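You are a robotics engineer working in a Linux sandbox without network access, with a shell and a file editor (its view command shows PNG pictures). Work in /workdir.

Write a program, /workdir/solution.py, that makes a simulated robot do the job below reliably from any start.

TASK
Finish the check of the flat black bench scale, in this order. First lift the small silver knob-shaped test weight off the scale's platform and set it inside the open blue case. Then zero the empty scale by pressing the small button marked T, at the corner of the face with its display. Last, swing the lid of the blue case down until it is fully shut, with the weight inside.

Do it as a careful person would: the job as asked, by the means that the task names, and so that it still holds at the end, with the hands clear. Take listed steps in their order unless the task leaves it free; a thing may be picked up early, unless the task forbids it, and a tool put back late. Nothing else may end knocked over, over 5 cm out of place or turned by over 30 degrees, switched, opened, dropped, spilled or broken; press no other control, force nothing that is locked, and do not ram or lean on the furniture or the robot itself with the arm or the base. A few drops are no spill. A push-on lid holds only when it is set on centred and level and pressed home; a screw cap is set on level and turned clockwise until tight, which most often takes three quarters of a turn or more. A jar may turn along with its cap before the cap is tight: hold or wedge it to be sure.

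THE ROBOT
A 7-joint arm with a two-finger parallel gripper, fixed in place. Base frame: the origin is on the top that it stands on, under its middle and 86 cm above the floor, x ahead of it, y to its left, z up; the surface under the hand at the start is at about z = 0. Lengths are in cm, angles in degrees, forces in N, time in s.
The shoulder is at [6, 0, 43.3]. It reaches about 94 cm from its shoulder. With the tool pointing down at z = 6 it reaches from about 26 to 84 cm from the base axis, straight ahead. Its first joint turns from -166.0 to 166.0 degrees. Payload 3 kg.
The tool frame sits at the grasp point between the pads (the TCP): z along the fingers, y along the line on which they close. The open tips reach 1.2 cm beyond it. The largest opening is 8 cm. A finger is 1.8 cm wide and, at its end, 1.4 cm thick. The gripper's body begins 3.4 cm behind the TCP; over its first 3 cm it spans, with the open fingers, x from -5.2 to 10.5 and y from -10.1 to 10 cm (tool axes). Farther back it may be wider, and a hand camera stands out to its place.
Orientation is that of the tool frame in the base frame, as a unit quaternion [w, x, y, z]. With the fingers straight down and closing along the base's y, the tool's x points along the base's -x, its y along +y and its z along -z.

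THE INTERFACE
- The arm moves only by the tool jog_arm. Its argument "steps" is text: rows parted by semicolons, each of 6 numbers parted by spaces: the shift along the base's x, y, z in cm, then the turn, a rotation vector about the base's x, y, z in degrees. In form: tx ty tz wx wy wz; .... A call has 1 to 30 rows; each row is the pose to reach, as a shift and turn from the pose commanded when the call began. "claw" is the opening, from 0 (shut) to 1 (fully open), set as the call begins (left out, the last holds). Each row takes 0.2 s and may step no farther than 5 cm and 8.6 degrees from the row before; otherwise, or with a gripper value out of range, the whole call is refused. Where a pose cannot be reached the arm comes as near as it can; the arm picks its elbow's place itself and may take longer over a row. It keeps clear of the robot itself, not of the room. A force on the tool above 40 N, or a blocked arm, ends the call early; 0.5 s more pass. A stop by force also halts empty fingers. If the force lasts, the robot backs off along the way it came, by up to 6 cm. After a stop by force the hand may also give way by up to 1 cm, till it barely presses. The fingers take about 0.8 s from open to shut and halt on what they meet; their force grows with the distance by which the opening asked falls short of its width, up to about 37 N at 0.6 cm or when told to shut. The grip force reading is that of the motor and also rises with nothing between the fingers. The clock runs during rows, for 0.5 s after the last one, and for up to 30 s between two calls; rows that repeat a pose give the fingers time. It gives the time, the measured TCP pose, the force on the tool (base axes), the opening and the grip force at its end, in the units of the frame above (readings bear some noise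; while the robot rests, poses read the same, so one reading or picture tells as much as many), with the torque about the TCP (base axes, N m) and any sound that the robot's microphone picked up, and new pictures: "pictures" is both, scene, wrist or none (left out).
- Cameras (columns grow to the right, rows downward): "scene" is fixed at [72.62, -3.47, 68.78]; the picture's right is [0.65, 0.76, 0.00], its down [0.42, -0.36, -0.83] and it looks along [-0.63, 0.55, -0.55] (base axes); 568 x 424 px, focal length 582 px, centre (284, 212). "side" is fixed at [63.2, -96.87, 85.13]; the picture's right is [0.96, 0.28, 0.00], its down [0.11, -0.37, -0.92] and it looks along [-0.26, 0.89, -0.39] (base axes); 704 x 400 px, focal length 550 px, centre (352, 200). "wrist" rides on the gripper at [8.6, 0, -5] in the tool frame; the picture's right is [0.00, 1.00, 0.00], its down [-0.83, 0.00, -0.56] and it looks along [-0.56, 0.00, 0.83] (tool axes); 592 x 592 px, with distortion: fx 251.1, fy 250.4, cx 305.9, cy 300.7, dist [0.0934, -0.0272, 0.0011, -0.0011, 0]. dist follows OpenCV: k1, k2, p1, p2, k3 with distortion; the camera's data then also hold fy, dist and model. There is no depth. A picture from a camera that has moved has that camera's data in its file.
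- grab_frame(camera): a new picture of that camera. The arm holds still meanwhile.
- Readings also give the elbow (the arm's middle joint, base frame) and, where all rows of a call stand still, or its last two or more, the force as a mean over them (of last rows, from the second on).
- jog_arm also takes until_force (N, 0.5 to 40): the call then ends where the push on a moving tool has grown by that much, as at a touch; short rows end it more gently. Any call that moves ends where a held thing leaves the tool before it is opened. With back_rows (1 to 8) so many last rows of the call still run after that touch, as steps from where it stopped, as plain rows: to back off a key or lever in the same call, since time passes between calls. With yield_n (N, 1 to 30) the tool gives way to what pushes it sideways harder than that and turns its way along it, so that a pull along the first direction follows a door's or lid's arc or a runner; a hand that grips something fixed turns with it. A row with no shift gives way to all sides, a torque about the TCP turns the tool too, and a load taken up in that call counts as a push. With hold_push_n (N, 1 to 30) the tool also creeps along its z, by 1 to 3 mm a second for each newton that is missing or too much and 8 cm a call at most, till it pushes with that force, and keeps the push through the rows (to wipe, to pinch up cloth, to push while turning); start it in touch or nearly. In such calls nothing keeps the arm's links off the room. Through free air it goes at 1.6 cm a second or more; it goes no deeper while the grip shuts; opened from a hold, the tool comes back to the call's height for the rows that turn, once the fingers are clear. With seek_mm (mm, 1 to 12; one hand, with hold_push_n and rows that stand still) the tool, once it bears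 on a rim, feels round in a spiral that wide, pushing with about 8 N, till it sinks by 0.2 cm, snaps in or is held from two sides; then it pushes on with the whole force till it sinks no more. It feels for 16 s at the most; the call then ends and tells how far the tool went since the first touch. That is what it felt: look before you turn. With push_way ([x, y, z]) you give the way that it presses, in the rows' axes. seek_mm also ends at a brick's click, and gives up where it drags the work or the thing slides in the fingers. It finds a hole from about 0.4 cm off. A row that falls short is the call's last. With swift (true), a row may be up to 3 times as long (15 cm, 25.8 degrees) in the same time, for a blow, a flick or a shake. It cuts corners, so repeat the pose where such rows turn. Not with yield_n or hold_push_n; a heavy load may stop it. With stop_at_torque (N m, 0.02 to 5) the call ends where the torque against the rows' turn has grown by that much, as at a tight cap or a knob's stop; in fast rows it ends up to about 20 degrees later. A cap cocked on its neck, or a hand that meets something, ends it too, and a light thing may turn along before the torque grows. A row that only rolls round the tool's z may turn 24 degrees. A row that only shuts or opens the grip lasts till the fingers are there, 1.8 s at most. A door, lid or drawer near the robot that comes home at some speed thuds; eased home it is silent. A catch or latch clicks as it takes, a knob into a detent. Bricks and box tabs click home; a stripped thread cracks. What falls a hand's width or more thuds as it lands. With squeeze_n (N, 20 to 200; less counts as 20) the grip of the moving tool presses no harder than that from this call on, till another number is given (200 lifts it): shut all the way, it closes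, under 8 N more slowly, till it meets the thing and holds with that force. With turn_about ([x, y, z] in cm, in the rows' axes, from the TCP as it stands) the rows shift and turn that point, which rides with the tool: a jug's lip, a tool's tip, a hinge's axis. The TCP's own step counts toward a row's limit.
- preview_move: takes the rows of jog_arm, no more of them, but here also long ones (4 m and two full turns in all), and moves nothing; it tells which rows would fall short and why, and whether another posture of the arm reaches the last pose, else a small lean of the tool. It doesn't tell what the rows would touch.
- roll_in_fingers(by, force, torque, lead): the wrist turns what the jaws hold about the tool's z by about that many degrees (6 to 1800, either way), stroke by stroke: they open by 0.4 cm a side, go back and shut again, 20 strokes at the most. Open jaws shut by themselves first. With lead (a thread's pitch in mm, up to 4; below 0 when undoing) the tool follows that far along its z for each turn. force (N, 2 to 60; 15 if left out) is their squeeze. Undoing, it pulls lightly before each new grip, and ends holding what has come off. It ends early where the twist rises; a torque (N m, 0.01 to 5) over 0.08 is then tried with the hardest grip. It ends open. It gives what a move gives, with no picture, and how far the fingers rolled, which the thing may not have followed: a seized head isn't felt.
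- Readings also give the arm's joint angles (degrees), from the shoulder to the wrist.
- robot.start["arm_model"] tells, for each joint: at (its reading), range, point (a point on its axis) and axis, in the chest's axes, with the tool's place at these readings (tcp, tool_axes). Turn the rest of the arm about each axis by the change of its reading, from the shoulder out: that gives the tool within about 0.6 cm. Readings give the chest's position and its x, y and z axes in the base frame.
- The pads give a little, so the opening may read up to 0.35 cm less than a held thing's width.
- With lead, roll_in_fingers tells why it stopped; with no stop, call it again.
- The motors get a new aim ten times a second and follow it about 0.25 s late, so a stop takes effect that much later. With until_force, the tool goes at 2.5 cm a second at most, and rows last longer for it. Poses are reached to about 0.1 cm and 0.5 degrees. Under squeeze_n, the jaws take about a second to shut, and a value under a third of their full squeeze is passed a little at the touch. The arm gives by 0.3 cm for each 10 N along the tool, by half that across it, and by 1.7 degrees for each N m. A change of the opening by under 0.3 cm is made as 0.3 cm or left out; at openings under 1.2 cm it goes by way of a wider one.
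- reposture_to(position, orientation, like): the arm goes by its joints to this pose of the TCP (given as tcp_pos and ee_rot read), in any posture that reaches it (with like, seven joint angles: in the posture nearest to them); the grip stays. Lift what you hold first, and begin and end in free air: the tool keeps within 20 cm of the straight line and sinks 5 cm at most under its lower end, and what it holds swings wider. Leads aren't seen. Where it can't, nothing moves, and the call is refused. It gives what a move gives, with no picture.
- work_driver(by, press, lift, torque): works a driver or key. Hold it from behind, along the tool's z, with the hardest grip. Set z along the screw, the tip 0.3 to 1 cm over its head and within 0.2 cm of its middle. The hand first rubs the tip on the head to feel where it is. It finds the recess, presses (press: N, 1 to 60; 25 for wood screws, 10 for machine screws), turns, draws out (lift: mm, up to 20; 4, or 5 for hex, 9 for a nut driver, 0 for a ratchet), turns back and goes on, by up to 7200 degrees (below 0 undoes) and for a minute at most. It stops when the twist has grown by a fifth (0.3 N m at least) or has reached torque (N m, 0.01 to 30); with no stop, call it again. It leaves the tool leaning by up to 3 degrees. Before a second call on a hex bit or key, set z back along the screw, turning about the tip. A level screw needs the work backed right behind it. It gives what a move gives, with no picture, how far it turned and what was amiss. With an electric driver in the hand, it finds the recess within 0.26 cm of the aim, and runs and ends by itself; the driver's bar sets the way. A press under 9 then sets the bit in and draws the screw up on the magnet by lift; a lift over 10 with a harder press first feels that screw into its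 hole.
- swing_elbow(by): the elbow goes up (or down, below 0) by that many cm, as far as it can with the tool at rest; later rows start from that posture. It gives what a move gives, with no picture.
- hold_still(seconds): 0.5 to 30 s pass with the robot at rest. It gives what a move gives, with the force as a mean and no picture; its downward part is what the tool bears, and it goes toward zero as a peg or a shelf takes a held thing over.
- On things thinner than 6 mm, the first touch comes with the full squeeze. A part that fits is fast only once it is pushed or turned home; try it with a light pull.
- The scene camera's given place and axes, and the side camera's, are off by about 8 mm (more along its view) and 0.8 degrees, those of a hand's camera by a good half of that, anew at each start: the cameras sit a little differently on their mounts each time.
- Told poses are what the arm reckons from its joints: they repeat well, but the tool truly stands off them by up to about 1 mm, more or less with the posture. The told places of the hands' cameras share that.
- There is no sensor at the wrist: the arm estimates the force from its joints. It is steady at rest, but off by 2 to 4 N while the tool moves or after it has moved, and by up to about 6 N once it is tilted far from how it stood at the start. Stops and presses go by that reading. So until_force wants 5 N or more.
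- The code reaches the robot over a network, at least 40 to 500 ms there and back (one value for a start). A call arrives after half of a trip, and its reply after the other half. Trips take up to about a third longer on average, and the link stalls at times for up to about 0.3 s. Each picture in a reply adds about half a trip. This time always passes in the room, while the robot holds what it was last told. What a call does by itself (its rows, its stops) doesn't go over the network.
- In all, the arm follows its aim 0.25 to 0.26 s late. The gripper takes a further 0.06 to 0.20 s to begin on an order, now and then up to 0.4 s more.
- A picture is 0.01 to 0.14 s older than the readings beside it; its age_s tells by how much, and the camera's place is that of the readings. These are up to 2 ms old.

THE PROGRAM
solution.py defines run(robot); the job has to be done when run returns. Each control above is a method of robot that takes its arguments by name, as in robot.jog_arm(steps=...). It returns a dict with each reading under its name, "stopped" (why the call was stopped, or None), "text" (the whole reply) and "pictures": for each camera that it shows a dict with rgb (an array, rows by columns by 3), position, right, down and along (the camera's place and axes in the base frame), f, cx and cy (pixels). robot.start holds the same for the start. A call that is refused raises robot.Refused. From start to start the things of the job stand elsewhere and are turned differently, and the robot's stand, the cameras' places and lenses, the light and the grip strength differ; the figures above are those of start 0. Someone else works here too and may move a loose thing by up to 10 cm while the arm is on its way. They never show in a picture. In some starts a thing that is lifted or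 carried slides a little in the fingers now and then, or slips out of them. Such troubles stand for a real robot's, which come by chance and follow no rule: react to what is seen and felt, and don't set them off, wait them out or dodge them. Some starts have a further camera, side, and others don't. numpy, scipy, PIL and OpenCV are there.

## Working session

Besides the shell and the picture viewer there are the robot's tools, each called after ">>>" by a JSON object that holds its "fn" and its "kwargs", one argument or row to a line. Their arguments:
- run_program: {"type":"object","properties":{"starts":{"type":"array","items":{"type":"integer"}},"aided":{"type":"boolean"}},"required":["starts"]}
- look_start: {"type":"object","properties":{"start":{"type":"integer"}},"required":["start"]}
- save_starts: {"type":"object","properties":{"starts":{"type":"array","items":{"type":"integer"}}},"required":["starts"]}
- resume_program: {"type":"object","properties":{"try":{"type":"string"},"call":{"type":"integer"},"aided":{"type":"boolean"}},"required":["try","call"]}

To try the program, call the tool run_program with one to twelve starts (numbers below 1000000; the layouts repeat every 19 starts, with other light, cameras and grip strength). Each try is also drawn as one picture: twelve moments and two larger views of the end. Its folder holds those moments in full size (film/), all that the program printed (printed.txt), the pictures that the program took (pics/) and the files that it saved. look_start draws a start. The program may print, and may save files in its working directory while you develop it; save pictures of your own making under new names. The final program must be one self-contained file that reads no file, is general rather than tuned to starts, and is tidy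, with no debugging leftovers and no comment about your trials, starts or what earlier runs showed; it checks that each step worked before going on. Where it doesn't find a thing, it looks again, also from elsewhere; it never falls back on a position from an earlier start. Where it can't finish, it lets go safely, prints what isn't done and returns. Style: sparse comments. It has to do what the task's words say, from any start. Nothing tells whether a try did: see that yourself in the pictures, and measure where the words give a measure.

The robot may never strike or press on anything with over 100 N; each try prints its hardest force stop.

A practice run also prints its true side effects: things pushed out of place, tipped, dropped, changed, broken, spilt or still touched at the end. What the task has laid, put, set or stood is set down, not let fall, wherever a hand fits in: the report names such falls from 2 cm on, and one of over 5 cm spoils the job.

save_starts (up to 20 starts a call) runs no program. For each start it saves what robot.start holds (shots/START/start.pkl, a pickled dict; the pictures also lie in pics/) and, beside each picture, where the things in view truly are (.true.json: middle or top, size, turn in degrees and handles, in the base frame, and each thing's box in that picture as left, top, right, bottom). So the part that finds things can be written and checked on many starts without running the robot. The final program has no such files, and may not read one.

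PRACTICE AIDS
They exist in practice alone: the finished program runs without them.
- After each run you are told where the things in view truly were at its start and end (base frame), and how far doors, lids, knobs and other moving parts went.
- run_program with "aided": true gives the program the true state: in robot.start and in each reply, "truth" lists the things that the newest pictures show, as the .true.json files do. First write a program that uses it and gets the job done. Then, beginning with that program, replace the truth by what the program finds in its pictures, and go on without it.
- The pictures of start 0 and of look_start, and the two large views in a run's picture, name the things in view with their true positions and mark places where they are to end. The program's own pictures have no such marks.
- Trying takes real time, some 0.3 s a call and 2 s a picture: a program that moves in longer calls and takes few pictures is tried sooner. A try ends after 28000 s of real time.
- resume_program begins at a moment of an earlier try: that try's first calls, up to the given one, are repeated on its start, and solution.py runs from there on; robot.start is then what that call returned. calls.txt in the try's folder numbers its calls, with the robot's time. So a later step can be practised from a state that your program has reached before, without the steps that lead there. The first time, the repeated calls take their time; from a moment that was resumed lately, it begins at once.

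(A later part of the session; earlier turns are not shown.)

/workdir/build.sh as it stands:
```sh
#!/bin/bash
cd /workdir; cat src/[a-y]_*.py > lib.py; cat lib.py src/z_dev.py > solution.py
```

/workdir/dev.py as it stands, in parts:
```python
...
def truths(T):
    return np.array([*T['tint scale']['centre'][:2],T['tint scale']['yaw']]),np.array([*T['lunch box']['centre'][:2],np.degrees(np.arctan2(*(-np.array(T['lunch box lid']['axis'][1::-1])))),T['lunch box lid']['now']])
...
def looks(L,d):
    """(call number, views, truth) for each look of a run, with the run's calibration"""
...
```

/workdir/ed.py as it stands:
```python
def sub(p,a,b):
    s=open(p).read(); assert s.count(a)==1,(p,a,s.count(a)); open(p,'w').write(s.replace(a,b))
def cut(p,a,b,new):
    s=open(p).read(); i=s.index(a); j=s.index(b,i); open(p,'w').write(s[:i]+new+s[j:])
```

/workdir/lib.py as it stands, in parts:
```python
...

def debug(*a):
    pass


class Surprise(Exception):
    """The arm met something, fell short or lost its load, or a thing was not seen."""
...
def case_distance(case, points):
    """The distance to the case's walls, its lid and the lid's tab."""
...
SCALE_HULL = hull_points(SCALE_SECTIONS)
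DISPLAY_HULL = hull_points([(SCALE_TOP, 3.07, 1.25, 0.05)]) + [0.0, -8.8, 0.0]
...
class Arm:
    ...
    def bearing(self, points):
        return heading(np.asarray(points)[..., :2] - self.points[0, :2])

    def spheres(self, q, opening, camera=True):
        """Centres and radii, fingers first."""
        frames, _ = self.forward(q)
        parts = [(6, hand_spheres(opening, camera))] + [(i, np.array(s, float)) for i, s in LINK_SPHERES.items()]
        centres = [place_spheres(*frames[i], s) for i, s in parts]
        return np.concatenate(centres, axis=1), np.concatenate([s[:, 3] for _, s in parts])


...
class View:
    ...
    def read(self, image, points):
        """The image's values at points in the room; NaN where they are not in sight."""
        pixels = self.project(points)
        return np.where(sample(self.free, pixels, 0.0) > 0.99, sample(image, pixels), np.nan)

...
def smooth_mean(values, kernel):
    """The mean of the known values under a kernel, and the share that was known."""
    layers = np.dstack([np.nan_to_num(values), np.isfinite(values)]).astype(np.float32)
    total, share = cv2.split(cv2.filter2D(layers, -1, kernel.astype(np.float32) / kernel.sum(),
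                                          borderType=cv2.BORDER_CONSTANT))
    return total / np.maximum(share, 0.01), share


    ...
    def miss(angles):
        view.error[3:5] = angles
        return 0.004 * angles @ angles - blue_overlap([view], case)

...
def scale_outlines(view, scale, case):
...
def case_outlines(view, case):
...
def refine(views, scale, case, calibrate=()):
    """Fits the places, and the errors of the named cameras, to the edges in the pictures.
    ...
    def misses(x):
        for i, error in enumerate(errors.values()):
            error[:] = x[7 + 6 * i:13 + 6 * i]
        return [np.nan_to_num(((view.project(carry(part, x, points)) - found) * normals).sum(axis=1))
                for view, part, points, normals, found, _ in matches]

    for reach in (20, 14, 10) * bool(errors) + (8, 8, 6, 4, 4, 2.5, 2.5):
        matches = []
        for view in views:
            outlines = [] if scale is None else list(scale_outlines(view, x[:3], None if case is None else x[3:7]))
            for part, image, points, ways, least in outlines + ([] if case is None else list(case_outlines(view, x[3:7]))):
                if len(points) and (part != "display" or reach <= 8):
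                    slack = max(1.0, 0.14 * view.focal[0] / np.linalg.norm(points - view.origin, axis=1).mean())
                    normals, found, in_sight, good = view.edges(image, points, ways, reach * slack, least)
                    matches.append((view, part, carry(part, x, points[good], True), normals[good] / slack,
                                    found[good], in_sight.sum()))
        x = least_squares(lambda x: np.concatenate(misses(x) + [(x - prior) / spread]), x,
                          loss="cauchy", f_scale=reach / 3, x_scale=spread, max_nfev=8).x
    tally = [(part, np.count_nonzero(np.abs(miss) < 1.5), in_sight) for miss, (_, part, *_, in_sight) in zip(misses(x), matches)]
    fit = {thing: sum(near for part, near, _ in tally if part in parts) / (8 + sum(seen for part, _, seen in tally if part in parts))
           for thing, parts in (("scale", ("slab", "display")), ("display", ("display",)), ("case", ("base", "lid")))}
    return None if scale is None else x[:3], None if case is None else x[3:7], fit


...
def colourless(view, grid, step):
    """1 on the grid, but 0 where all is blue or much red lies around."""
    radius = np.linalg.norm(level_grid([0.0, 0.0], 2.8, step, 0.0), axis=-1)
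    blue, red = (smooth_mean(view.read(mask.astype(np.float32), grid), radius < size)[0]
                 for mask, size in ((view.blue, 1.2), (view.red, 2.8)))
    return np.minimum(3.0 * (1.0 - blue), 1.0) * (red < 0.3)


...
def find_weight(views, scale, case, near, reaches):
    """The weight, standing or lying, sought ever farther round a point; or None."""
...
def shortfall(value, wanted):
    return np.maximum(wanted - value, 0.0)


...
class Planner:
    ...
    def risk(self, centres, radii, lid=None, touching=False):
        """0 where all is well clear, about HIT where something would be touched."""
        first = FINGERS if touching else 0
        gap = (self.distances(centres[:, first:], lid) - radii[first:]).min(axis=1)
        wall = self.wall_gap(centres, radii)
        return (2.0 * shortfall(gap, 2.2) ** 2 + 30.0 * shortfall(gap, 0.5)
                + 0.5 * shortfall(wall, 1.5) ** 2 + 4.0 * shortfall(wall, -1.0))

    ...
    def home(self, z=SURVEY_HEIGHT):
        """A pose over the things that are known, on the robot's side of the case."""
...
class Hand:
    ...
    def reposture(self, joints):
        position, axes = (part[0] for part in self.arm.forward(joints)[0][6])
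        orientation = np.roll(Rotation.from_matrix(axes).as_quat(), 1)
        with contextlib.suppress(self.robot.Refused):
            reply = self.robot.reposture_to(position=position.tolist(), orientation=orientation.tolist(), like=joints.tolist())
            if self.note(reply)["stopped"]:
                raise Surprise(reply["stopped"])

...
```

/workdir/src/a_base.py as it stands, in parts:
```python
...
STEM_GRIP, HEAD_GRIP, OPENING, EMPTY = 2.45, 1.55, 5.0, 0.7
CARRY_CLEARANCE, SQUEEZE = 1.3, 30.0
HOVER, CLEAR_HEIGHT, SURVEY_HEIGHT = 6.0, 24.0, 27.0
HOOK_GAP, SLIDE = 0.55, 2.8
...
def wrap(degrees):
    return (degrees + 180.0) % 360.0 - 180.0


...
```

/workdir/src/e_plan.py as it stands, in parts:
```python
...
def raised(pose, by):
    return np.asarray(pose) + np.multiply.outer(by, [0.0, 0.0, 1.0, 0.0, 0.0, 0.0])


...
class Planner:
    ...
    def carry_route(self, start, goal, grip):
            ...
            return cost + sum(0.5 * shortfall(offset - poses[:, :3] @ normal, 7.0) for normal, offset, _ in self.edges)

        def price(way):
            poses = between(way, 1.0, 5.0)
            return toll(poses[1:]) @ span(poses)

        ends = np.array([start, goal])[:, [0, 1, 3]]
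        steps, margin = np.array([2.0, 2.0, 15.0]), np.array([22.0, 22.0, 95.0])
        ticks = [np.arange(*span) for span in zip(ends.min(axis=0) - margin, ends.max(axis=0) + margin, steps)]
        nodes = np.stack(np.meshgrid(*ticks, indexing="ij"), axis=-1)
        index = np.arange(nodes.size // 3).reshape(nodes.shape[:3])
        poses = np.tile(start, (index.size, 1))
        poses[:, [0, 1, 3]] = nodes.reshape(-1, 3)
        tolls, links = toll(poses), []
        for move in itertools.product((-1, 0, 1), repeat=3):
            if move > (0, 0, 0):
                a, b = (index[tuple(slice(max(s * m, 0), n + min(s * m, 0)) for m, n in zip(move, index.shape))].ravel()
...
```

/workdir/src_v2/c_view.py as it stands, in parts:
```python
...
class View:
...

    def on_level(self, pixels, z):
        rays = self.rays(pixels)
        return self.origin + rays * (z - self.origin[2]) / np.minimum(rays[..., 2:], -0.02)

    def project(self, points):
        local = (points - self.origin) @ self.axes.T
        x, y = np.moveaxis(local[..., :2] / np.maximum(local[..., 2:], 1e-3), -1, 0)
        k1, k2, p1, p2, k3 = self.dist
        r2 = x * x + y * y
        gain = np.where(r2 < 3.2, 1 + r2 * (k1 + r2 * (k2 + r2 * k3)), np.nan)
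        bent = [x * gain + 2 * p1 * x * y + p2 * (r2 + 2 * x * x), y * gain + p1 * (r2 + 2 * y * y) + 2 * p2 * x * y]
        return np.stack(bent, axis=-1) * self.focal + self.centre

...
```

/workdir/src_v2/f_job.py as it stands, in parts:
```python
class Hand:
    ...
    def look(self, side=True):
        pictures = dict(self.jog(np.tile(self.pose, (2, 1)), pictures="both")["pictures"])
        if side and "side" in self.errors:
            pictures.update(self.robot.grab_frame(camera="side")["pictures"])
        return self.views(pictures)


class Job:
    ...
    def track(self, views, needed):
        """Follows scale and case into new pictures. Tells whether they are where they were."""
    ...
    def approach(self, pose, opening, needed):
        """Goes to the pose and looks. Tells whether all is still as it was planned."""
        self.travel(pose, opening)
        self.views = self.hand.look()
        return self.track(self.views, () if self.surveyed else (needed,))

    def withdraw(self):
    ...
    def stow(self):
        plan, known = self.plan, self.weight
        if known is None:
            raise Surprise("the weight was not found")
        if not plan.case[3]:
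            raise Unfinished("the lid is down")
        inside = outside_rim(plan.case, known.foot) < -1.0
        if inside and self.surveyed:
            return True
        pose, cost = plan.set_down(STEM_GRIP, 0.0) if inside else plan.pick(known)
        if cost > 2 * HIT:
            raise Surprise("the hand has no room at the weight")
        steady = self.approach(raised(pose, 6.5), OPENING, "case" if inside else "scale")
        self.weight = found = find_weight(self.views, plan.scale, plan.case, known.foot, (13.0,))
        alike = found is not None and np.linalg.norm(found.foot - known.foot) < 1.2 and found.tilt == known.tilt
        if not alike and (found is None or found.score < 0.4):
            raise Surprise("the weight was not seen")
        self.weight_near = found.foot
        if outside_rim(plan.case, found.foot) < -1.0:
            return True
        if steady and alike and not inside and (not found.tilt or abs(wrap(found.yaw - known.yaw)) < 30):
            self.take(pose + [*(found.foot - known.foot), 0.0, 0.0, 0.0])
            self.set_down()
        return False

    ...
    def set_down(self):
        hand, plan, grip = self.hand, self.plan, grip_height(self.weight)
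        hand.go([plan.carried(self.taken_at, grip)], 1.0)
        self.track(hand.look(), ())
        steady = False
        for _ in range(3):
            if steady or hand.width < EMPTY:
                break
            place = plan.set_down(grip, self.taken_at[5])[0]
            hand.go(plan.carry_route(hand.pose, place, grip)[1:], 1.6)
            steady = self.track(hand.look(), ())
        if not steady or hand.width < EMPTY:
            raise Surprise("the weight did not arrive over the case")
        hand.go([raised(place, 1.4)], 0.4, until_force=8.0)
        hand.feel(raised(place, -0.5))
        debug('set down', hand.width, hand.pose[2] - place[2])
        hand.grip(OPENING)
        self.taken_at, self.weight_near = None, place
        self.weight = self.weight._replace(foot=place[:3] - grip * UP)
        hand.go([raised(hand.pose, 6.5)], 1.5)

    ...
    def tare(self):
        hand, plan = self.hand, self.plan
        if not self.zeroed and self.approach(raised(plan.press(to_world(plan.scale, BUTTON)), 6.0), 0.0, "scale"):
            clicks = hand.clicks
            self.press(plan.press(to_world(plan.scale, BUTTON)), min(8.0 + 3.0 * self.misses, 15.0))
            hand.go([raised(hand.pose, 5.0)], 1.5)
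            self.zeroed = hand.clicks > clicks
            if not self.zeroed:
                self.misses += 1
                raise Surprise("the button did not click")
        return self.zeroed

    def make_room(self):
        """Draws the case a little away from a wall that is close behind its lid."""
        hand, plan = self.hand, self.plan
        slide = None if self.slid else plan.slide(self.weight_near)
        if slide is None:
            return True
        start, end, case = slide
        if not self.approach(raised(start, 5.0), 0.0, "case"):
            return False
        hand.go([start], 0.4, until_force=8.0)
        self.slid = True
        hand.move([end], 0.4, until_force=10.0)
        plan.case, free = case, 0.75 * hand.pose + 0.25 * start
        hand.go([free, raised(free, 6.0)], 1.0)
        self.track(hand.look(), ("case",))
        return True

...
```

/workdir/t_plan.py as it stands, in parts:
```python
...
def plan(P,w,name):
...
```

View /workdir/v/t.png

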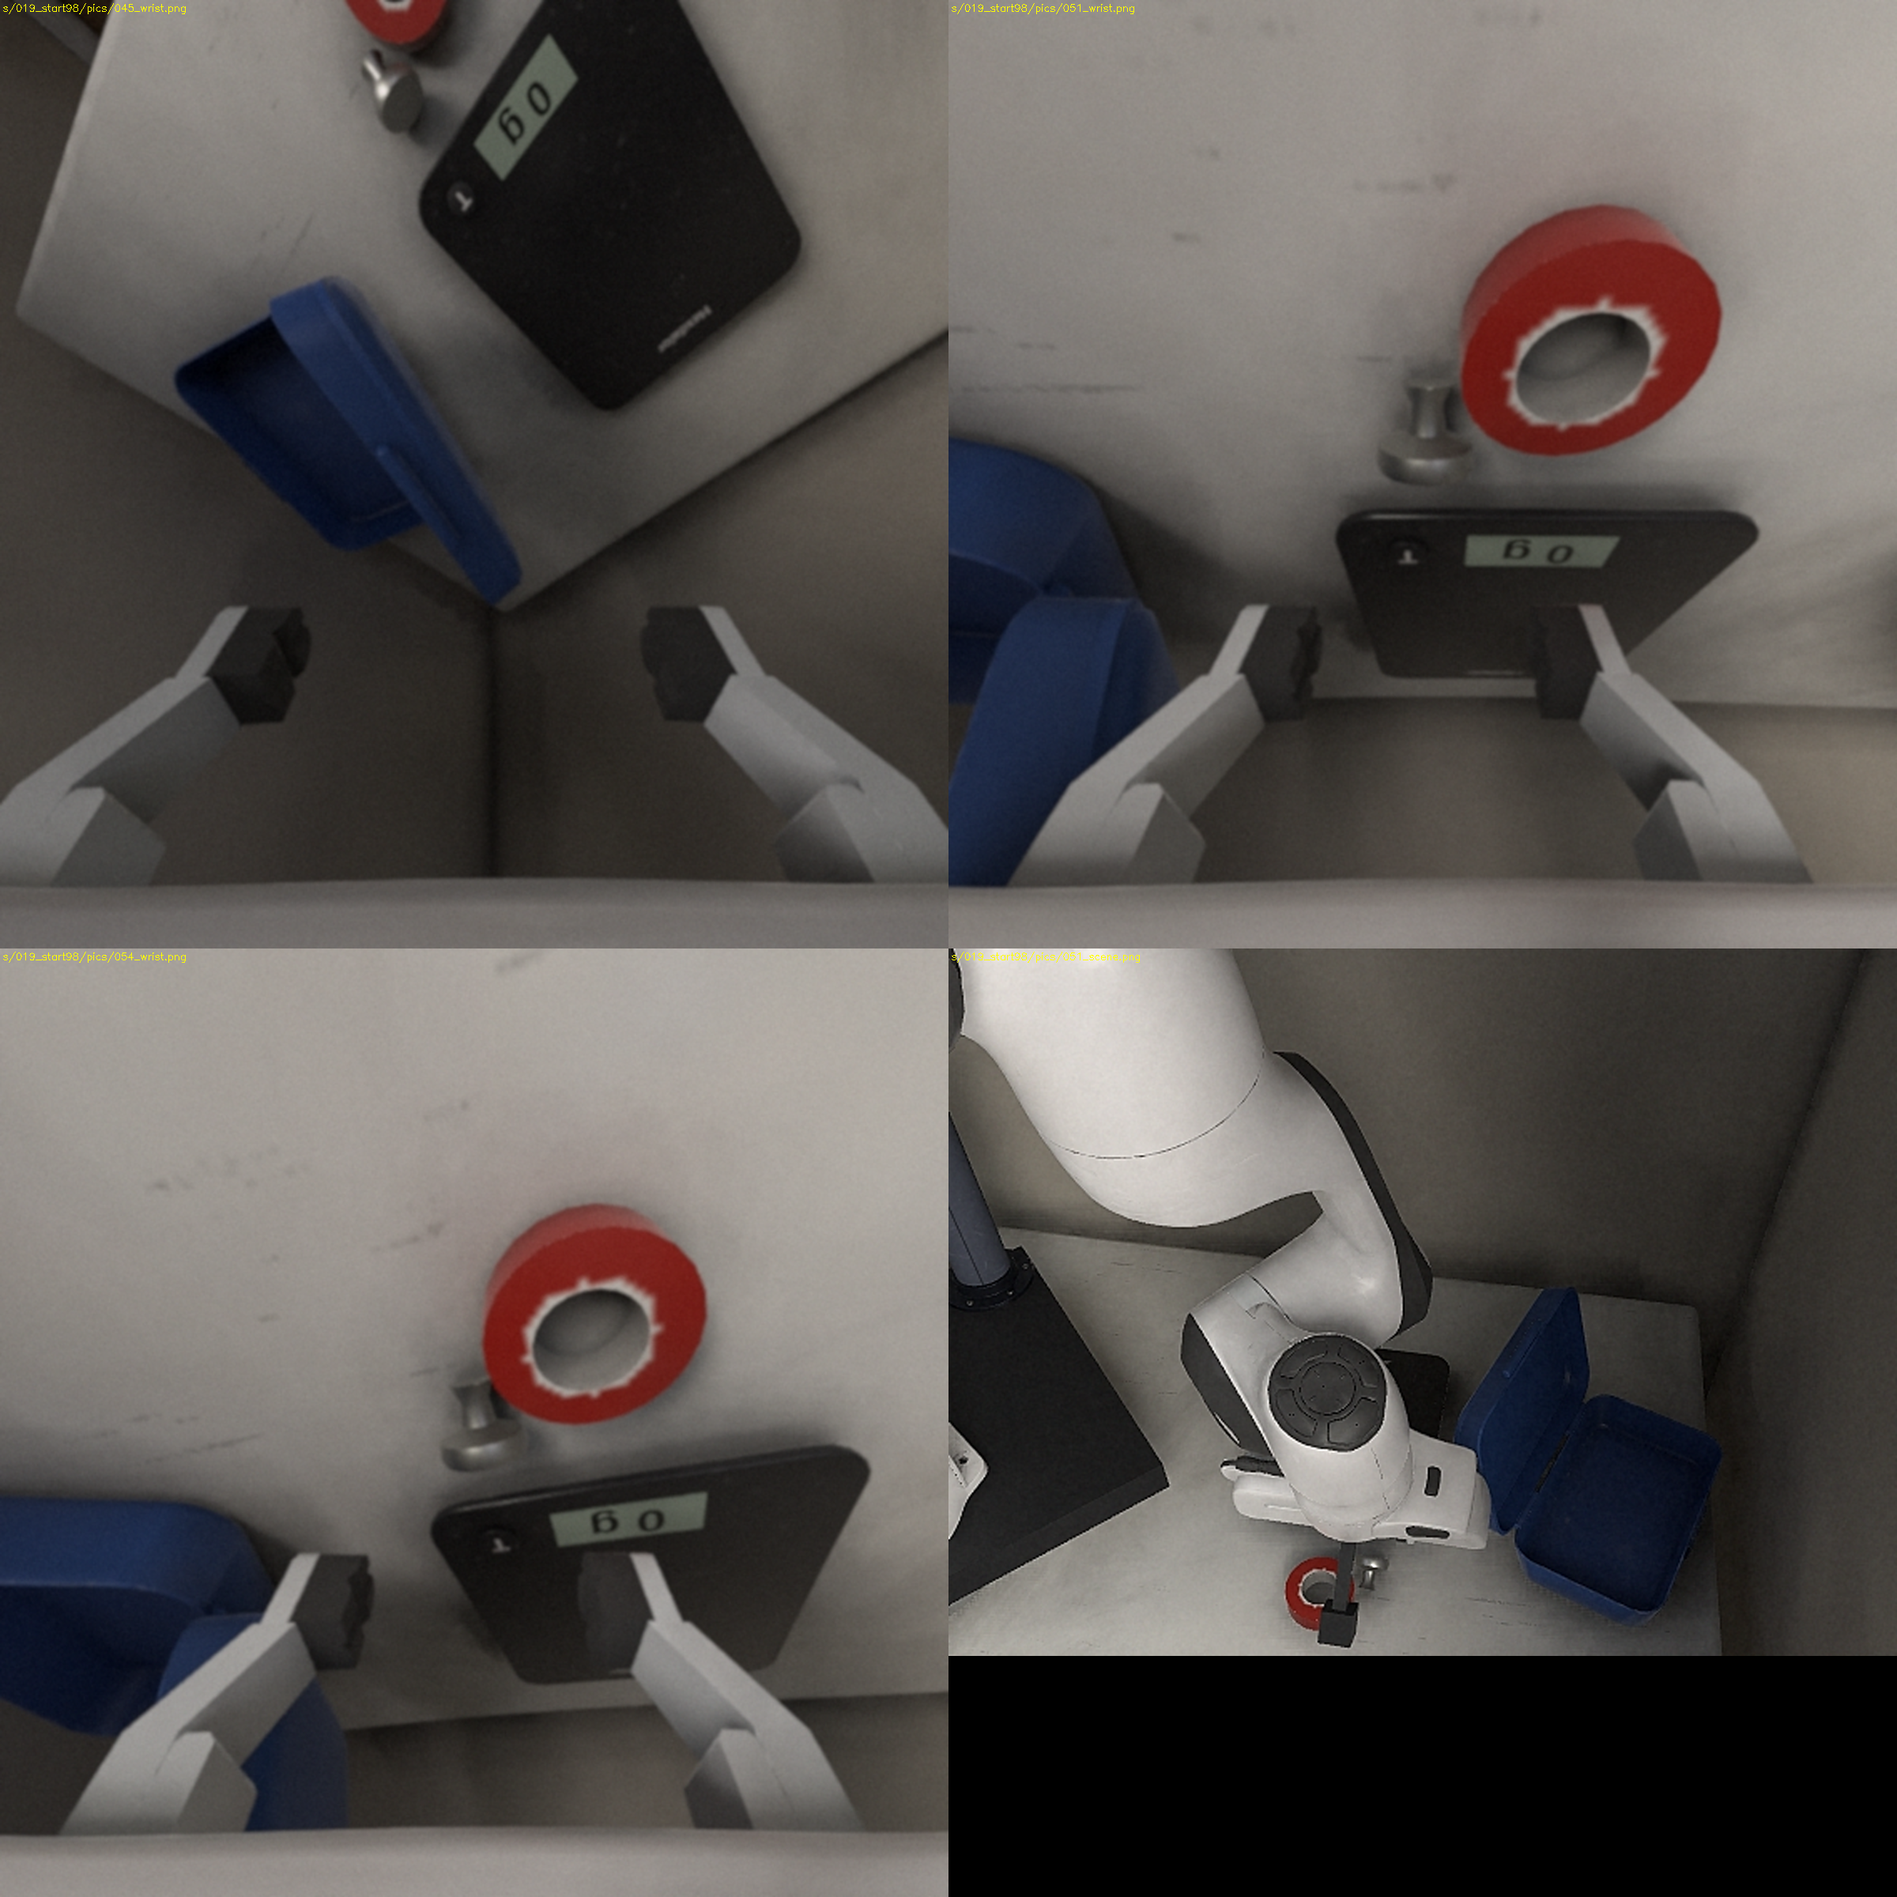

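```bash
cd /workdir && ./build.sh && cat t_w.py | head -60
```

```text
from dev import *; import lib as L, sys, time
L.debug=lambda *a: print('     ',*a[1:],end=' ')
def test(name,V,T,near,reach):
    ts,tc=truths(T); k=T['cabinet knob']; t=time.time()
    ts,tc,_=L.refine(V,ts,tc)
    r=L.find_weight(V,ts,tc,np.array(near),reach)
    print(name,'err',None if r is None else (r.foot-k['centre'])[:2],'tilt',k['tilt'])
for d in sys.argv[1:]:
    K=looks(L,d); print('==',d)
    if '007' in d:
        T=K[-1][2]; k=np.array(T['cabinet knob']['centre'])
        test('one look',K[-4][1],T,k+[2,1,0],(13,))
        test('survey',sum([V for _,V,_ in K[-3:]],[]),T,k+[2,1,0],(15,40))
    else:
        T=K[3][2]; test('survey',sum([V for _,V,_ in K[1:4]],[]),T,T['tint scale']['centre'],(15,40))
        T=K[4][2]; test('hover',K[4][1],T,T['cabinet knob']['centre'],(13,))
        T=K[7][2]; test('placed',K[7][1],T,T['cabinet knob']['centre'],(13,))
```

```bash
cd /workdir && export OMP_NUM_THREADS=1 OPENBLAS_NUM_THREADS=1 && cat dev.py && cat > t_lie.py <<'E'
from dev import *; import lib as L, sys
L.debug=lambda *a: print('     ',*a[1:],end=' ')
import re
src=open('lib.py').read()
for thr in sys.argv[2:]:
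    exec(re.search(r'def colourless.*?\n\n\n',src,re.S).group(0).replace('red < 0.3','red < '+thr),L.__dict__)
    print('thr',thr)
    K=looks(L,sys.argv[1])
    for i in range(6,min(len(K),18)):
        T=K[i][2]; V=K[i][1]
        try: ts,tc=truths(T); k=T['cabinet knob']
        except KeyError: continue
        if not k['tilt']>50: continue
        ts,tc,_=L.refine(V,ts,tc)
        r=L.find_weight(V,ts,tc,np.array(k['centre']),(13,)); print(i,k['centre'])
E
python t_lie.py runs/019_start98 0.3 0.45 2>&1 | cut -c1-220
```

```text
import pickle, json, glob, numpy as np, cv2
def load(i):
    s=pickle.load(open(f'/workdir/shots/{i}/start.pkl','rb'))
    T={}
    for f in glob.glob(f'/workdir/shots/{i}/pics/*.true.json'):
        for t in json.load(open(f))['things']:
            if t['name']=='lunch box' and 'top' in t: t['centre']=t['top']
            T[t['name']]=t
    if 'tint scale' not in T:
        b=T['tint scale tare button']['centre']; T['tint scale']={'centre':[b[0]-9.95,b[1]+2.2,.9],'yaw':45.}
    return s,T
def proj(p,P):
    d=P-p['position']; z=d@p['along']; z=np.where(z>0.5,z,np.nan)
    x=d@p['right']/z; y=d@p['down']/z
    if 'dist' in p:
        k1,k2,p1,p2,k3=p['dist']; r2=x*x+y*y; k=1+k1*r2+k2*r2*r2+k3*r2**3
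        k=np.where(r2<3,k,np.nan)
        x,y=x*k+2*p1*x*y+p2*(r2+2*x*x),y*k+p1*(r2+2*y*y)+2*p2*x*y
    return np.stack([p['cx']+p['f']*x,p['cy']+p.get('fy',p['f'])*y],-1)
def ortho(p,c,yaw,ur,vr,res,z=0):
    u,v=np.meshgrid(np.arange(ur[0],ur[1],res),np.arange(vr[1],vr[0],-res))
    a=np.radians(yaw); P=np.stack([c[0]+u*np.cos(a)-v*np.sin(a),c[1]+u*np.sin(a)+v*np.cos(a),u*0+z],-1)
    uv=np.nan_to_num(proj(p,P),nan=-10).astype(np.float32)
    return cv2.remap(p['rgb'],uv[...,0],uv[...,1],cv2.INTER_LINEAR)
def mkviews(L,arm,replies,errors=None):
    errors={} if errors is None else errors; V=[]; q=None
    for r in replies:
        if 'joint angles' in r: q=r['joint angles']; w=r['grip_width']
        for n,p in r.get('pictures',{}).items():
            c,rad=arm.spheres(np.array(q),w,camera=n!='wrist')
            V.append(L.View(n,p,errors.setdefault(n,np.zeros(6)),c[0],rad))
    return V,errors
def truths(T):
    return np.array([*T['tint scale']['centre'][:2],T['tint scale']['yaw']]),np.array([*T['lunch box']['centre'][:2],np.degrees(np.arctan2(*(-np.array(T['lunch box lid']['axis'][1::-1])))),T['lunch box lid']['now']])
def draw(L,v,scale,case,S=2):
    im=cv2.resize(np.uint8(np.clip(v.rgb[:,:,::-1]*1.4*(.6+.4*v.free[...,None]),0,255)),None,fx=S,fy=S,interpolation=cv2.INTER_CUBIC)
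    o=[]
    if scale is not None: o+=list(L.scale_outlines(v,scale,case))
    if case is not None: o+=list(L.case_outlines(v,case))
    for _,_,P,_,_ in o:
        for u in v.project(P):
            if np.isfinite(u).all(): cv2.circle(im,tuple(np.int32((u+.5)*S)),1,(0,255,255),-1)
    return im
np.set_printoptions(precision=2,suppress=True,linewidth=200)
def looks(L,d):
    """(call number, views, truth) for each look of a run, with the run's calibration"""
    import re,ast
    log=pickle.load(open(d+'/log.pkl','rb')); arm=L.Arm(log[0][2])
    line=[l for l in open(d+'/debug.txt') if l.startswith('identify')][-1]
    E={k:np.array(v) for k,v in ast.literal_eval(line[line.rindex('{'):]).items()}
    T={}; out=[]
    for n,(name,kw,r) in enumerate(log):
        for t in r.get('truth') or []:
            if t['name']=='lunch box' and 'top' in t: t['centre']=t['top']
            T[t['name']]=t
        if 'joint angles' in r: q=r['joint angles']; w=r['grip_width']
        V=[]
        for nm,p in (r.get('pictures') or {}).items():
            c,rad=arm.spheres(np.array(q),w,camera=nm!='wrist'); V.append(L.View(nm,p,E[nm],c[0],rad))
        if V and name=='grab_frame': out[-1][1].extend(V)
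        elif V: out.append((n,V,dict(T)))
    return out
thr 0.3
      (0.24, [18.1, 28.3, 1.8], 115.0, 160.0) (0.2, [28.5, 33.6, 0.0], 115.0, 300.0) (0.13, [26.1, 29.8, 0.0], 115.0, 300.0) 6 [29.3, 32.8, 1.2]
      (0.25, [28.8, 33.3, 0.0], 115.0, 320.0) (0.22, [27.0, 38.5, 1.8], 0.0, 0.0) (0.18, [34.6, 44.0, 0.0], 115.0, 280.0) 7 [29.3, 32.8, 1.2]
      (0.26, [28.8, 33.3, 0.0], 115.0, 320.0) (0.26, [18.1, 28.3, 1.8], 115.0, 160.0) (0.22, [26.9, 38.4, 1.8], 0.0, 0.0) 8 [29.3, 32.8, 1.2]
      (0.25, [29.2, 32.7, 0.0], 0.0, 0.0) (0.19, [28.2, 36.8, 1.8], 115.0, 320.0) (0.18, [28.4, 25.8, 0.0], 115.0, 100.0) 9 [29.3, 32.8, 1.2]
      (0.3, [29.5, 32.5, 0.0], 115.0, 120.0) (0.2, [26.2, 43.7, 0.0], 115.0, 300.0) (0.14, [19.6, 27.1, 0.0], 115.0, 80.0) 10 [29.3, 32.8, 1.2]
      (0.23, [28.7, 33.8, 0.0], 115.0, 300.0) (0.2, [25.9, 31.6, 0.0], 115.0, 200.0) (0.18, [17.9, 28.7, 1.8], 0.0, 0.0) 11 [29.3, 32.8, 1.2]
      (0.26, [29.2, 32.8, 0.0], 0.0, 0.0) (0.17, [21.9, 29.2, 0.0], 115.0, 300.0) (0.17, [29.1, 27.1, 0.0], 0.0, 0.0) 12 [29.3, 32.8, 1.2]
      (0.25, [18.2, 28.2, 1.8], 115.0, 160.0) (0.23, [27.8, 33.9, 0.0], 115.0, 0.0) (0.23, [28.6, 33.4, 0.0], 115.0, 300.0) 13 [29.3, 32.8, 1.2]
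      (0.26, [17.3, 28.7, 1.8], 0.0, 0.0) (0.25, [28.7, 33.3, 0.0], 115.0, 300.0) (0.25, [28.7, 33.3, 0.0], 115.0, 300.0) 14 [29.3, 32.8, 1.2]
      (0.28, [29.4, 32.5, 0.0], 115.0, 120.0) (0.19, [26.3, 42.6, 0.0], 115.0, 220.0) (0.14, [18.9, 27.1, 0.0], 115.0, 60.0) 15 [29.3, 32.8, 1.2]
      (0.24, [29.1, 33.2, 0.0], 115.0, 320.0) (0.19, [25.8, 31.3, 0.0], 115.0, 140.0) (0.19, [25.9, 31.5, 0.0], 115.0, 200.0) 16 [29.3, 32.8, 1.2]
      (0.27, [28.8, 33.3, 0.0], 115.0, 320.0) (0.24, [27.0, 38.4, 1.8], 0.0, 0.0) (0.18, [34.6, 44.0, 0.0], 115.0, 280.0) 17 [29.3, 32.8, 1.2]
thr 0.45
      (0.24, [29.7, 32.7, 0.0], 115.0, 180.0) (0.24, [18.1, 28.3, 1.8], 115.0, 160.0) (0.21, [27.1, 28.8, 0.0], 115.0, 340.0) 6 [29.3, 32.8, 1.2]
      (0.25, [28.8, 33.3, 0.0], 115.0, 320.0) (0.24, [27.7, 29.6, 0.0], 115.0, 220.0) (0.23, [28.4, 28.6, 0.0], 115.0, 240.0) 7 [29.3, 32.8, 1.2]
      (0.26, [28.8, 33.3, 0.0], 115.0, 320.0) (0.26, [18.1, 28.3, 1.8], 115.0, 160.0) (0.22, [26.9, 38.4, 1.8], 0.0, 0.0) 8 [29.3, 32.8, 1.2]
      (0.28, [27.1, 28.9, 0.0], 115.0, 340.0) (0.25, [29.2, 32.7, 0.0], 0.0, 0.0) (0.23, [28.4, 33.9, 0.0], 115.0, 260.0) 9 [29.3, 32.8, 1.2]
      (0.37, [28.1, 28.3, 0.0], 115.0, 160.0) (0.3, [29.5, 32.5, 0.0], 115.0, 120.0) (0.2, [26.2, 43.7, 0.0], 115.0, 300.0) 10 [29.3, 32.8, 1.2]
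      (0.31, [28.2, 27.9, 0.0], 115.0, 100.0) (0.23, [28.7, 33.8, 0.0], 115.0, 300.0) (0.18, [17.9, 28.7, 1.8], 0.0, 0.0) 11 [29.3, 32.8, 1.2]
      (0.27, [27.6, 29.2, 0.0], 115.0, 280.0) (0.26, [29.2, 32.8, 0.0], 0.0, 0.0) (0.17, [27.3, 34.4, 0.0], 115.0, 260.0) 12 [29.3, 32.8, 1.2]
      (0.25, [18.2, 28.2, 1.8], 115.0, 160.0) (0.23, [27.8, 27.4, 0.0], 115.0, 60.0) (0.23, [27.8, 33.9, 0.0], 115.0, 0.0) 13 [29.3, 32.8, 1.2]
      (0.26, [17.3, 28.7, 1.8], 0.0, 0.0) (0.25, [28.7, 33.3, 0.0], 115.0, 300.0) (0.25, [28.7, 33.3, 0.0], 115.0, 300.0) 14 [29.3, 32.8, 1.2]
      (0.28, [29.4, 32.5, 0.0], 115.0, 120.0) (0.27, [28.1, 28.0, 0.0], 115.0, 120.0) (0.19, [26.3, 42.6, 0.0], 115.0, 220.0) 15 [29.3, 32.8, 1.2]
      (0.33, [28.6, 28.6, 0.0], 115.0, 200.0) (0.24, [29.1, 33.2, 0.0], 115.0, 320.0) (0.19, [17.9, 28.7, 1.8], 0.0, 0.0) 16 [29.3, 32.8, 1.2]
      (0.27, [28.8, 33.3, 0.0], 115.0, 320.0) (0.24, [27.0, 38.4, 1.8], 0.0, 0.0) (0.23, [27.2, 29.0, 0.0], 0.0, 0.0) 17 [29.3, 32.8, 1.2]
```

```bash
cd /workdir && rm -rf src_v3 && cp -r src src_v3 && python - <<'E'
from ed import *
J='src/f_job.py'; P='src/e_plan.py'; F='src/d_find.py'; V='src/c_view.py'; B='src/b_arm.py'; A='src/a_base.py'
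sub(J,'''        alike = found is not None and np.linalg.norm(found.foot - known.foot) < 1.2 and found.tilt == known.tilt
''','''        alike = found is not None and np.linalg.norm(found.foot - known.foot) < 1.5 and found.tilt == known.tilt
''')
sub(J,'''        if steady and alike and not inside and (not found.tilt or abs(wrap(found.yaw - known.yaw)) < 30):
''','''        if steady and alike and not inside and abs(wrap(2 * (found.yaw - known.yaw))) < 90:
''')
sub(J,'''        self.views = self.hand.look()
        return self.track(self.views, () if self.surveyed else (needed,))
''','''        self.views, before = self.hand.look(), self.plan.case[:2]
        steady = self.track(self.views, () if self.surveyed else (needed,))
        if self.case_stood is not None:
            # What has moved while the hand was in the air is not for the hand to undo.
            self.case_stood = self.case_stood + self.plan.case[:2] - before
        return steady
''')
sub(J,'raised(pose, 6.5), OPENING','raised(pose, HOVER), OPENING')
sub(J,'raised(hand.pose, 6.5)','raised(hand.pose, HOVER)')
sub(J,'BUTTON)), 6.0), 0.0','BUTTON)), HOVER), 0.0')
sub(J,'raised(free, 6.0)','raised(free, HOVER)')
sub(A,'HOVER, CLEAR_HEIGHT, SURVEY_HEIGHT = 6.0,','HOVER, CLEAR_HEIGHT, SURVEY_HEIGHT = 6.5,')
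sub(P,'ticks = [np.arange(*span) for span in zip(','ticks = [np.arange(*axis) for axis in zip(')
E
grep -nE '.{121,}' src/[a-f]*.py | grep -v debug | cut -c1-170; python -m pyflakes --version; python -m pycodestyle --version
```

```text
src/d_find.py:93:    miss(minimize(miss, np.zeros(2), method="Nelder-Mead", options={"initial_simplex": np.eye(3, 2, -1), "maxfev": 40}).x)
src/d_find.py:97:    for part, hull, image, spacing in (("slab", SCALE_HULL, -view.grey, 1.0), ("display", DISPLAY_HULL, view.grey, 0.5)):
src/d_find.py:123:    x = np.concatenate([np.zeros(3) if scale is None else scale, np.zeros(4) if case is None else case, *errors.values()])
src/d_find.py:140:            for part, image, points, ways, least in outlines + ([] if case is None else list(case_outlines(view, x[3:7]))):
src/d_find.py:148:    tally = [(part, np.count_nonzero(np.abs(miss) < 1.5), in_sight) for miss, (_, part, *_, in_sight) in zip(misses(x), matches)]
src/d_find.py:149:    fit = {thing: sum(near for part, near, _ in tally if part in parts) / (8 + sum(seen for part, _, seen in tally if part in parts))
src/d_find.py:313:        if np.isnan(view.read(view.grey, grid[half, half])) or ray[2] < 0.45 * length or case_distance(case, sight).min() < 0:
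src/d_find.py:316:        (disc, on_disc), (ring, on_ring) = (smooth_mean(level, zone) for zone in (radius < 1.4, abs(radius - 2.4) < 0.4))
src/e_plan.py:74:        return self.risk(*self.arm.spheres(q, opening), lid, touching) + 0.4 * shortfall(room, 6.0) ** 2 + 100.0 * (room < 1)
src/e_plan.py:92:        return poses, 0.012 * np.abs(poses[:, 3] - self.arm.bearing(poses)) + 0.08 * np.linalg.norm(poses[:, 4:], axis=1)
src/e_plan.py:102:        along, across, yaw = np.array(list(itertools.product((-5.5, -3, 0, 3, 5.5), (-2.6, -1.3, 0, 1.3, 2.6), range(0, 360, 12)))).T
src/e_plan.py:223:            ways += [[start, up, np.r_[self.home(z)[:3], start[3], 0, 0], np.r_[self.home(z)[:3], goal[3], 0, 0], over, goal]]
src/e_plan.py:296:        inner = least_squares(strain, np.clip(line[1:-1].ravel(), low + 0.1, high - 0.1), bounds=(low, high), max_nfev=40).x
src/f_job.py:54:            reply = self.robot.reposture_to(position=position.tolist(), orientation=orientation.tolist(), like=joints.tolist())
python3.13: No module named pyflakes
python3.13: No module named pycodestyle
```

```bash
cd /workdir && python - <<'E'
from ed import *
J='src/f_job.py'; P='src/e_plan.py'; F='src/d_find.py'
sub(F,'''    miss(minimize(miss, np.zeros(2), method="Nelder-Mead", options={"initial_simplex": np.eye(3, 2, -1), "maxfev": 40}).x)
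''','''    options = {"initial_simplex": np.eye(3, 2, -1), "maxfev": 40}
    view.error[3:5] = minimize(miss, np.zeros(2), method="Nelder-Mead", options=options).x
''')
sub(F,'''    for part, hull, image, spacing in (("slab", SCALE_HULL, -view.grey, 1.0), ("display", DISPLAY_HULL, view.grey, 0.5)):
''','''    for part, hull, image, spacing in (("slab", SCALE_HULL, -view.grey, 1.0),
                                       ("display", DISPLAY_HULL, view.grey, 0.5)):
''')
sub(F,'''    x = np.concatenate([np.zeros(3) if scale is None else scale, np.zeros(4) if case is None else case, *errors.values()])
    prior = np.r_[x[:7], np.zeros(len(x) - 7)]
''','''    places = np.r_[np.zeros(3) if scale is None else scale, np.zeros(4) if case is None else case]
    x, prior = np.concatenate([places, *errors.values()]), np.r_[places, np.zeros(6 * len(errors))]
''')
sub(F,'''            outlines = [] if scale is None else list(scale_outlines(view, x[:3], None if case is None else x[3:7]))
            for part, image, points, ways, least in outlines + ([] if case is None else list(case_outlines(view, x[3:7]))):
''','''            outlines = [] if scale is None else list(scale_outlines(view, x[:3], None if case is None else x[3:7]))
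            outlines += [] if case is None else case_outlines(view, x[3:7])
            for part, image, points, ways, least in outlines:
''')
cut(F,'''    tally = [(part, np.count''','''    return None if scale is None else x[:3]''','''    tally = [(match[1], np.count_nonzero(np.abs(miss) < 1.5), match[-1]) for miss, match in zip(misses(x), matches)]
    fit = {}
    for thing, parts in (("scale", ("slab", "display")), ("display", ("display",)), ("case", ("base", "lid"))):
        near, seen = np.sum([(0, 8)] + [counts for part, *counts in tally if part in parts], axis=0)
        fit[thing] = near / seen
''')
sub(F,'''        if np.isnan(view.read(view.grey, grid[half, half])) or ray[2] < 0.45 * length or case_distance(case, sight).min() < 0:
''','''        hidden = np.isnan(view.read(view.grey, grid[half, half])) or case_distance(case, sight).min() < 0
        if hidden or ray[2] < 0.45 * length:
''')
sub(F,'''        (disc, on_disc), (ring, on_ring) = (smooth_mean(level, zone) for zone in (radius < 1.4, abs(radius - 2.4) < 0.4))
''','''        disc, on_disc = smooth_mean(level, radius < 1.4)
        ring, on_ring = smooth_mean(level, abs(radius - 2.4) < 0.4)
''')
sub(P,'''        return self.risk(*self.arm.spheres(q, opening), lid, touching) + 0.4 * shortfall(room, 6.0) ** 2 + 100.0 * (room < 1)
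''','''        cramped = 0.4 * shortfall(room, 6.0) ** 2 + 100.0 * (room < 1)
        return self.risk(*self.arm.spheres(q, opening), lid, touching) + cramped
''')
sub(P,'''        return poses, 0.012 * np.abs(poses[:, 3] - self.arm.bearing(poses)) + 0.08 * np.linalg.norm(poses[:, 4:], axis=1)
''','''        twist = np.abs(poses[:, 3] - self.arm.bearing(poses))
        return poses, 0.012 * twist + 0.08 * np.linalg.norm(poses[:, 4:], axis=1)
''')
sub(P,'''        along, across, yaw = np.array(list(itertools.product((-5.5, -3, 0, 3, 5.5), (-2.6, -1.3, 0, 1.3, 2.6), range(0, 360, 12)))).T
''','''        choices = itertools.product((-5.5, -3, 0, 3, 5.5), (-2.6, -1.3, 0, 1.3, 2.6), range(0, 360, 12))
        along, across, yaw = np.array(list(choices)).T
''')
sub(P,'''            ways += [[start, up, np.r_[self.home(z)[:3], start[3], 0, 0], np.r_[self.home(z)[:3], goal[3], 0, 0], over, goal]]
''','''            upright = [np.r_[self.home(z)[:3], pose[3], 0, 0] for pose in (start, goal)]
            ways += [[start, up, *upright, over, goal]]
''')
sub(P,'''        inner = least_squares(strain, np.clip(line[1:-1].ravel(), low + 0.1, high - 0.1), bounds=(low, high), max_nfev=40).x
''','''        guess = np.clip(line[1:-1].ravel(), low + 0.1, high - 0.1)
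        inner = least_squares(strain, guess, bounds=(low, high), max_nfev=40).x
''')
sub(J,'''            reply = self.robot.reposture_to(position=position.tolist(), orientation=orientation.tolist(), like=joints.tolist())
''','''            reply = self.robot.reposture_to(position=position.tolist(), orientation=orientation.tolist(),
                                            like=joints.tolist())
''')
E
cat > final.sh <<'E'
#!/bin/bash
cd /workdir; ./build.sh
python - <<'P'
import re
s=open('lib.py').read()
s=s.replace('def debug(*a):\n    pass\n\n\n','')
s=re.sub(r'^\s*debug\(.*\)\n','',s,flags=re.M)
assert 'debug' not in s
open('solution.py','w').write(s)
P
E
chmod +x final.sh; ./final.sh; grep -nE '.{121,}' solution.py; wc solution.py; python - <<'E'
import ast,re,collections
s=open('/workdir/solution.py').read(); t=ast.parse(s)
loads=collections.Counter(n.id for n in ast.walk(t) if isinstance(n,ast.Name) and isinstance(n.ctx,ast.Load))
attrs=collections.Counter(n.attr for n in ast.walk(t) if isinstance(n,ast.Attribute) and isinstance(n.ctx,ast.Load))
for n in ast.walk(t):
    if isinstance(n,(ast.FunctionDef,ast.ClassDef)) and not loads[n.name] and not attrs[n.name] and not n.name.startswith('__'): print('unused def',n.name)
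    if isinstance(n,(ast.Import,ast.ImportFrom)):
        for a in n.names:
            if not loads[(a.asname or a.name).split('.')[0]]: print('unused import',a.name)
    if isinstance(n,ast.Attribute) and isinstance(n.ctx,ast.Store) and not attrs[n.attr]: print('unused attr',n.attr)
for n in t.body:
    if isinstance(n,ast.Assign):
        for m in ast.walk(n):
            if isinstance(m,ast.Name) and isinstance(m.ctx,ast.Store) and not loads[m.id]: print('unused const',m.id)
for f in ast.walk(t):
    if isinstance(f,ast.FunctionDef):
        L={n.id for n in ast.walk(f) if isinstance(n,ast.Name) and isinstance(n.ctx,ast.Load)}
        for n in ast.walk(f):
            if isinstance(n,ast.Name) and isinstance(n.ctx,ast.Store) and n.id not in L and n.id!='_': print('unused local',f.name,n.id)
        for a in f.args.args:
            if a.arg not in L and a.arg!='self': print('unused arg',f.name,a.arg)
# blank-line check
L=s.split('\n')
for i,l in enumerate(L):
    if re.match(r'(def|class) ',l) and (L[i-1] or L[i-2] or not L[i-3]): print('blank lines',i+1,l)
E
```

```text
 1339  8030 67099 solution.py
unused def run
unused def on_level
unused local fit_weight score
unused local fit_weight score
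blank lines 713 def shortfall(value, wanted):
blank lines 1011 class Hand:
```

```bash
cd /workdir && python - <<'E'
from ed import *
cut('src/c_view.py','    def on_level(','    def project(','')
import glob
fs=sorted(glob.glob('src/[a-f]_*.py'))
for i,f in enumerate(fs):
    s=open(f).read().strip('\n')+'\n'
    open(f,'w').write(('\n\n' if i else '')+s)
E
./final.sh; python -c "import solution"; python - <<'E'
import re
L=open('/workdir/solution.py').read().split('\n')
for i,l in enumerate(L):
    if re.match(r'(def|class) ',l) and (L[i-1] or L[i-2] or not L[i-3]): print('blank lines',i+1,l)
E
grep -n '#' solution.py; grep -n -i 'truth\|start0\|trial\|open(' solution.py; export OMP_NUM_THREADS=1 OPENBLAS_NUM_THREADS=1; cat t_plan.py | head -30
```

```text
22:# Shapes in each thing's own frame. A section is (height, half length, half width, corner radius).
42:# The foot is the point on the ground under the middle of the weight's head.
119:# The arm as spheres (x, y, z, radius), in the frames of links 2 to 6 and of the tool.
138:# The robot's own plate, and the post on it.
1161:            # What has moved while the hand was in the air is not for the hand to undo.
1327:    # The weight is checked once more before the lid hides it; if it had to be fetched again, so is the zero.
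from dev import *; import lib as L, time, sys
def tg(P,poses,op,lid=None,touching=True):
    q,room=P.arm.solve(np.atleast_2d(poses)); c,r=P.arm.spheres(q,op); f=12 if touching else 0; gap=(P.distances(c[:,f:],lid)-r[f:]).min(); l=L.to_local(P.scale,c)
    return '[gap %.1f wall %.1f room %.0f]'%(gap,min((40.7-l[...,0]-r).min(),(27.3-l[...,1]-r).min()),room.min())
def setup(i):
    s,T=load(i); arm=L.Arm(s); ts,tc=truths(T); P=L.Planner(arm); P.scale,P.case=ts,tc
    R=L.turn(L.UP,ts[2]); c=np.r_[ts[:2],0]
    P.edges=[(R[:,0],R[:,0]@c+35.2,True),(R[:,1],R[:,1]@c+25.1,True),(-R[:,1],-R[:,1]@c+28.5,False)]
    P.indoors=np.vstack(P.things())
    return s,T,P
def plan(P,w,name):
    t=time.time(); tc=P.case.copy(); g=L.grip_height(w)
    pick,c=P.pick(w); place,_=P.set_down(g,pick[5])
    way=P.carry_route(P.carried(pick,g),place,g)
    pr=P.press(L.to_world(P.scale,L.BUTTON)); sl=P.slide(place)
    if sl is not None:
        print('   slide',L.to_local(tc,sl[0][:3]),tg(P,sl[0],0),tg(P,sl[1],0)); P.case=sl[2]
    S,c3=P.sweep(); h=S[0]; al=L.to_local(P.case,h[:3])[0].round(1)
    sw=[tg(P,S[i],0,a) for i,a in ((0,105),(9,52))]; P.case=tc
    print(name,'pick p%.0f'%pick[5],tg(P,pick,5),'place',L.to_local(tc,place[:3])[:2],'%.0f'%L.wrap(place[3]-tc[2]-90),tg(P,place,5),'%.0f'%c,'carry',len(way),'z%.0f'%max(w[2] for w in way),tg(P,L.between(way),1.5,touching=True),
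      '\n     press p%.0f'%pr[5],tg(P,pr,0),'hook',al,'%.0f'%L.wrap(h[3]-tc[2]-90),h[4:].round(),*sw,'%.0f'%c3,'t%.0f'%(time.time()-t))
if __name__=='__main__':
  for i in map(int,sys.argv[1:]):
    s,T,P=setup(i); plan(P,L.Weight(1,np.r_[T['cabinet knob']['centre'][:2],1.8],0,0),i)
```

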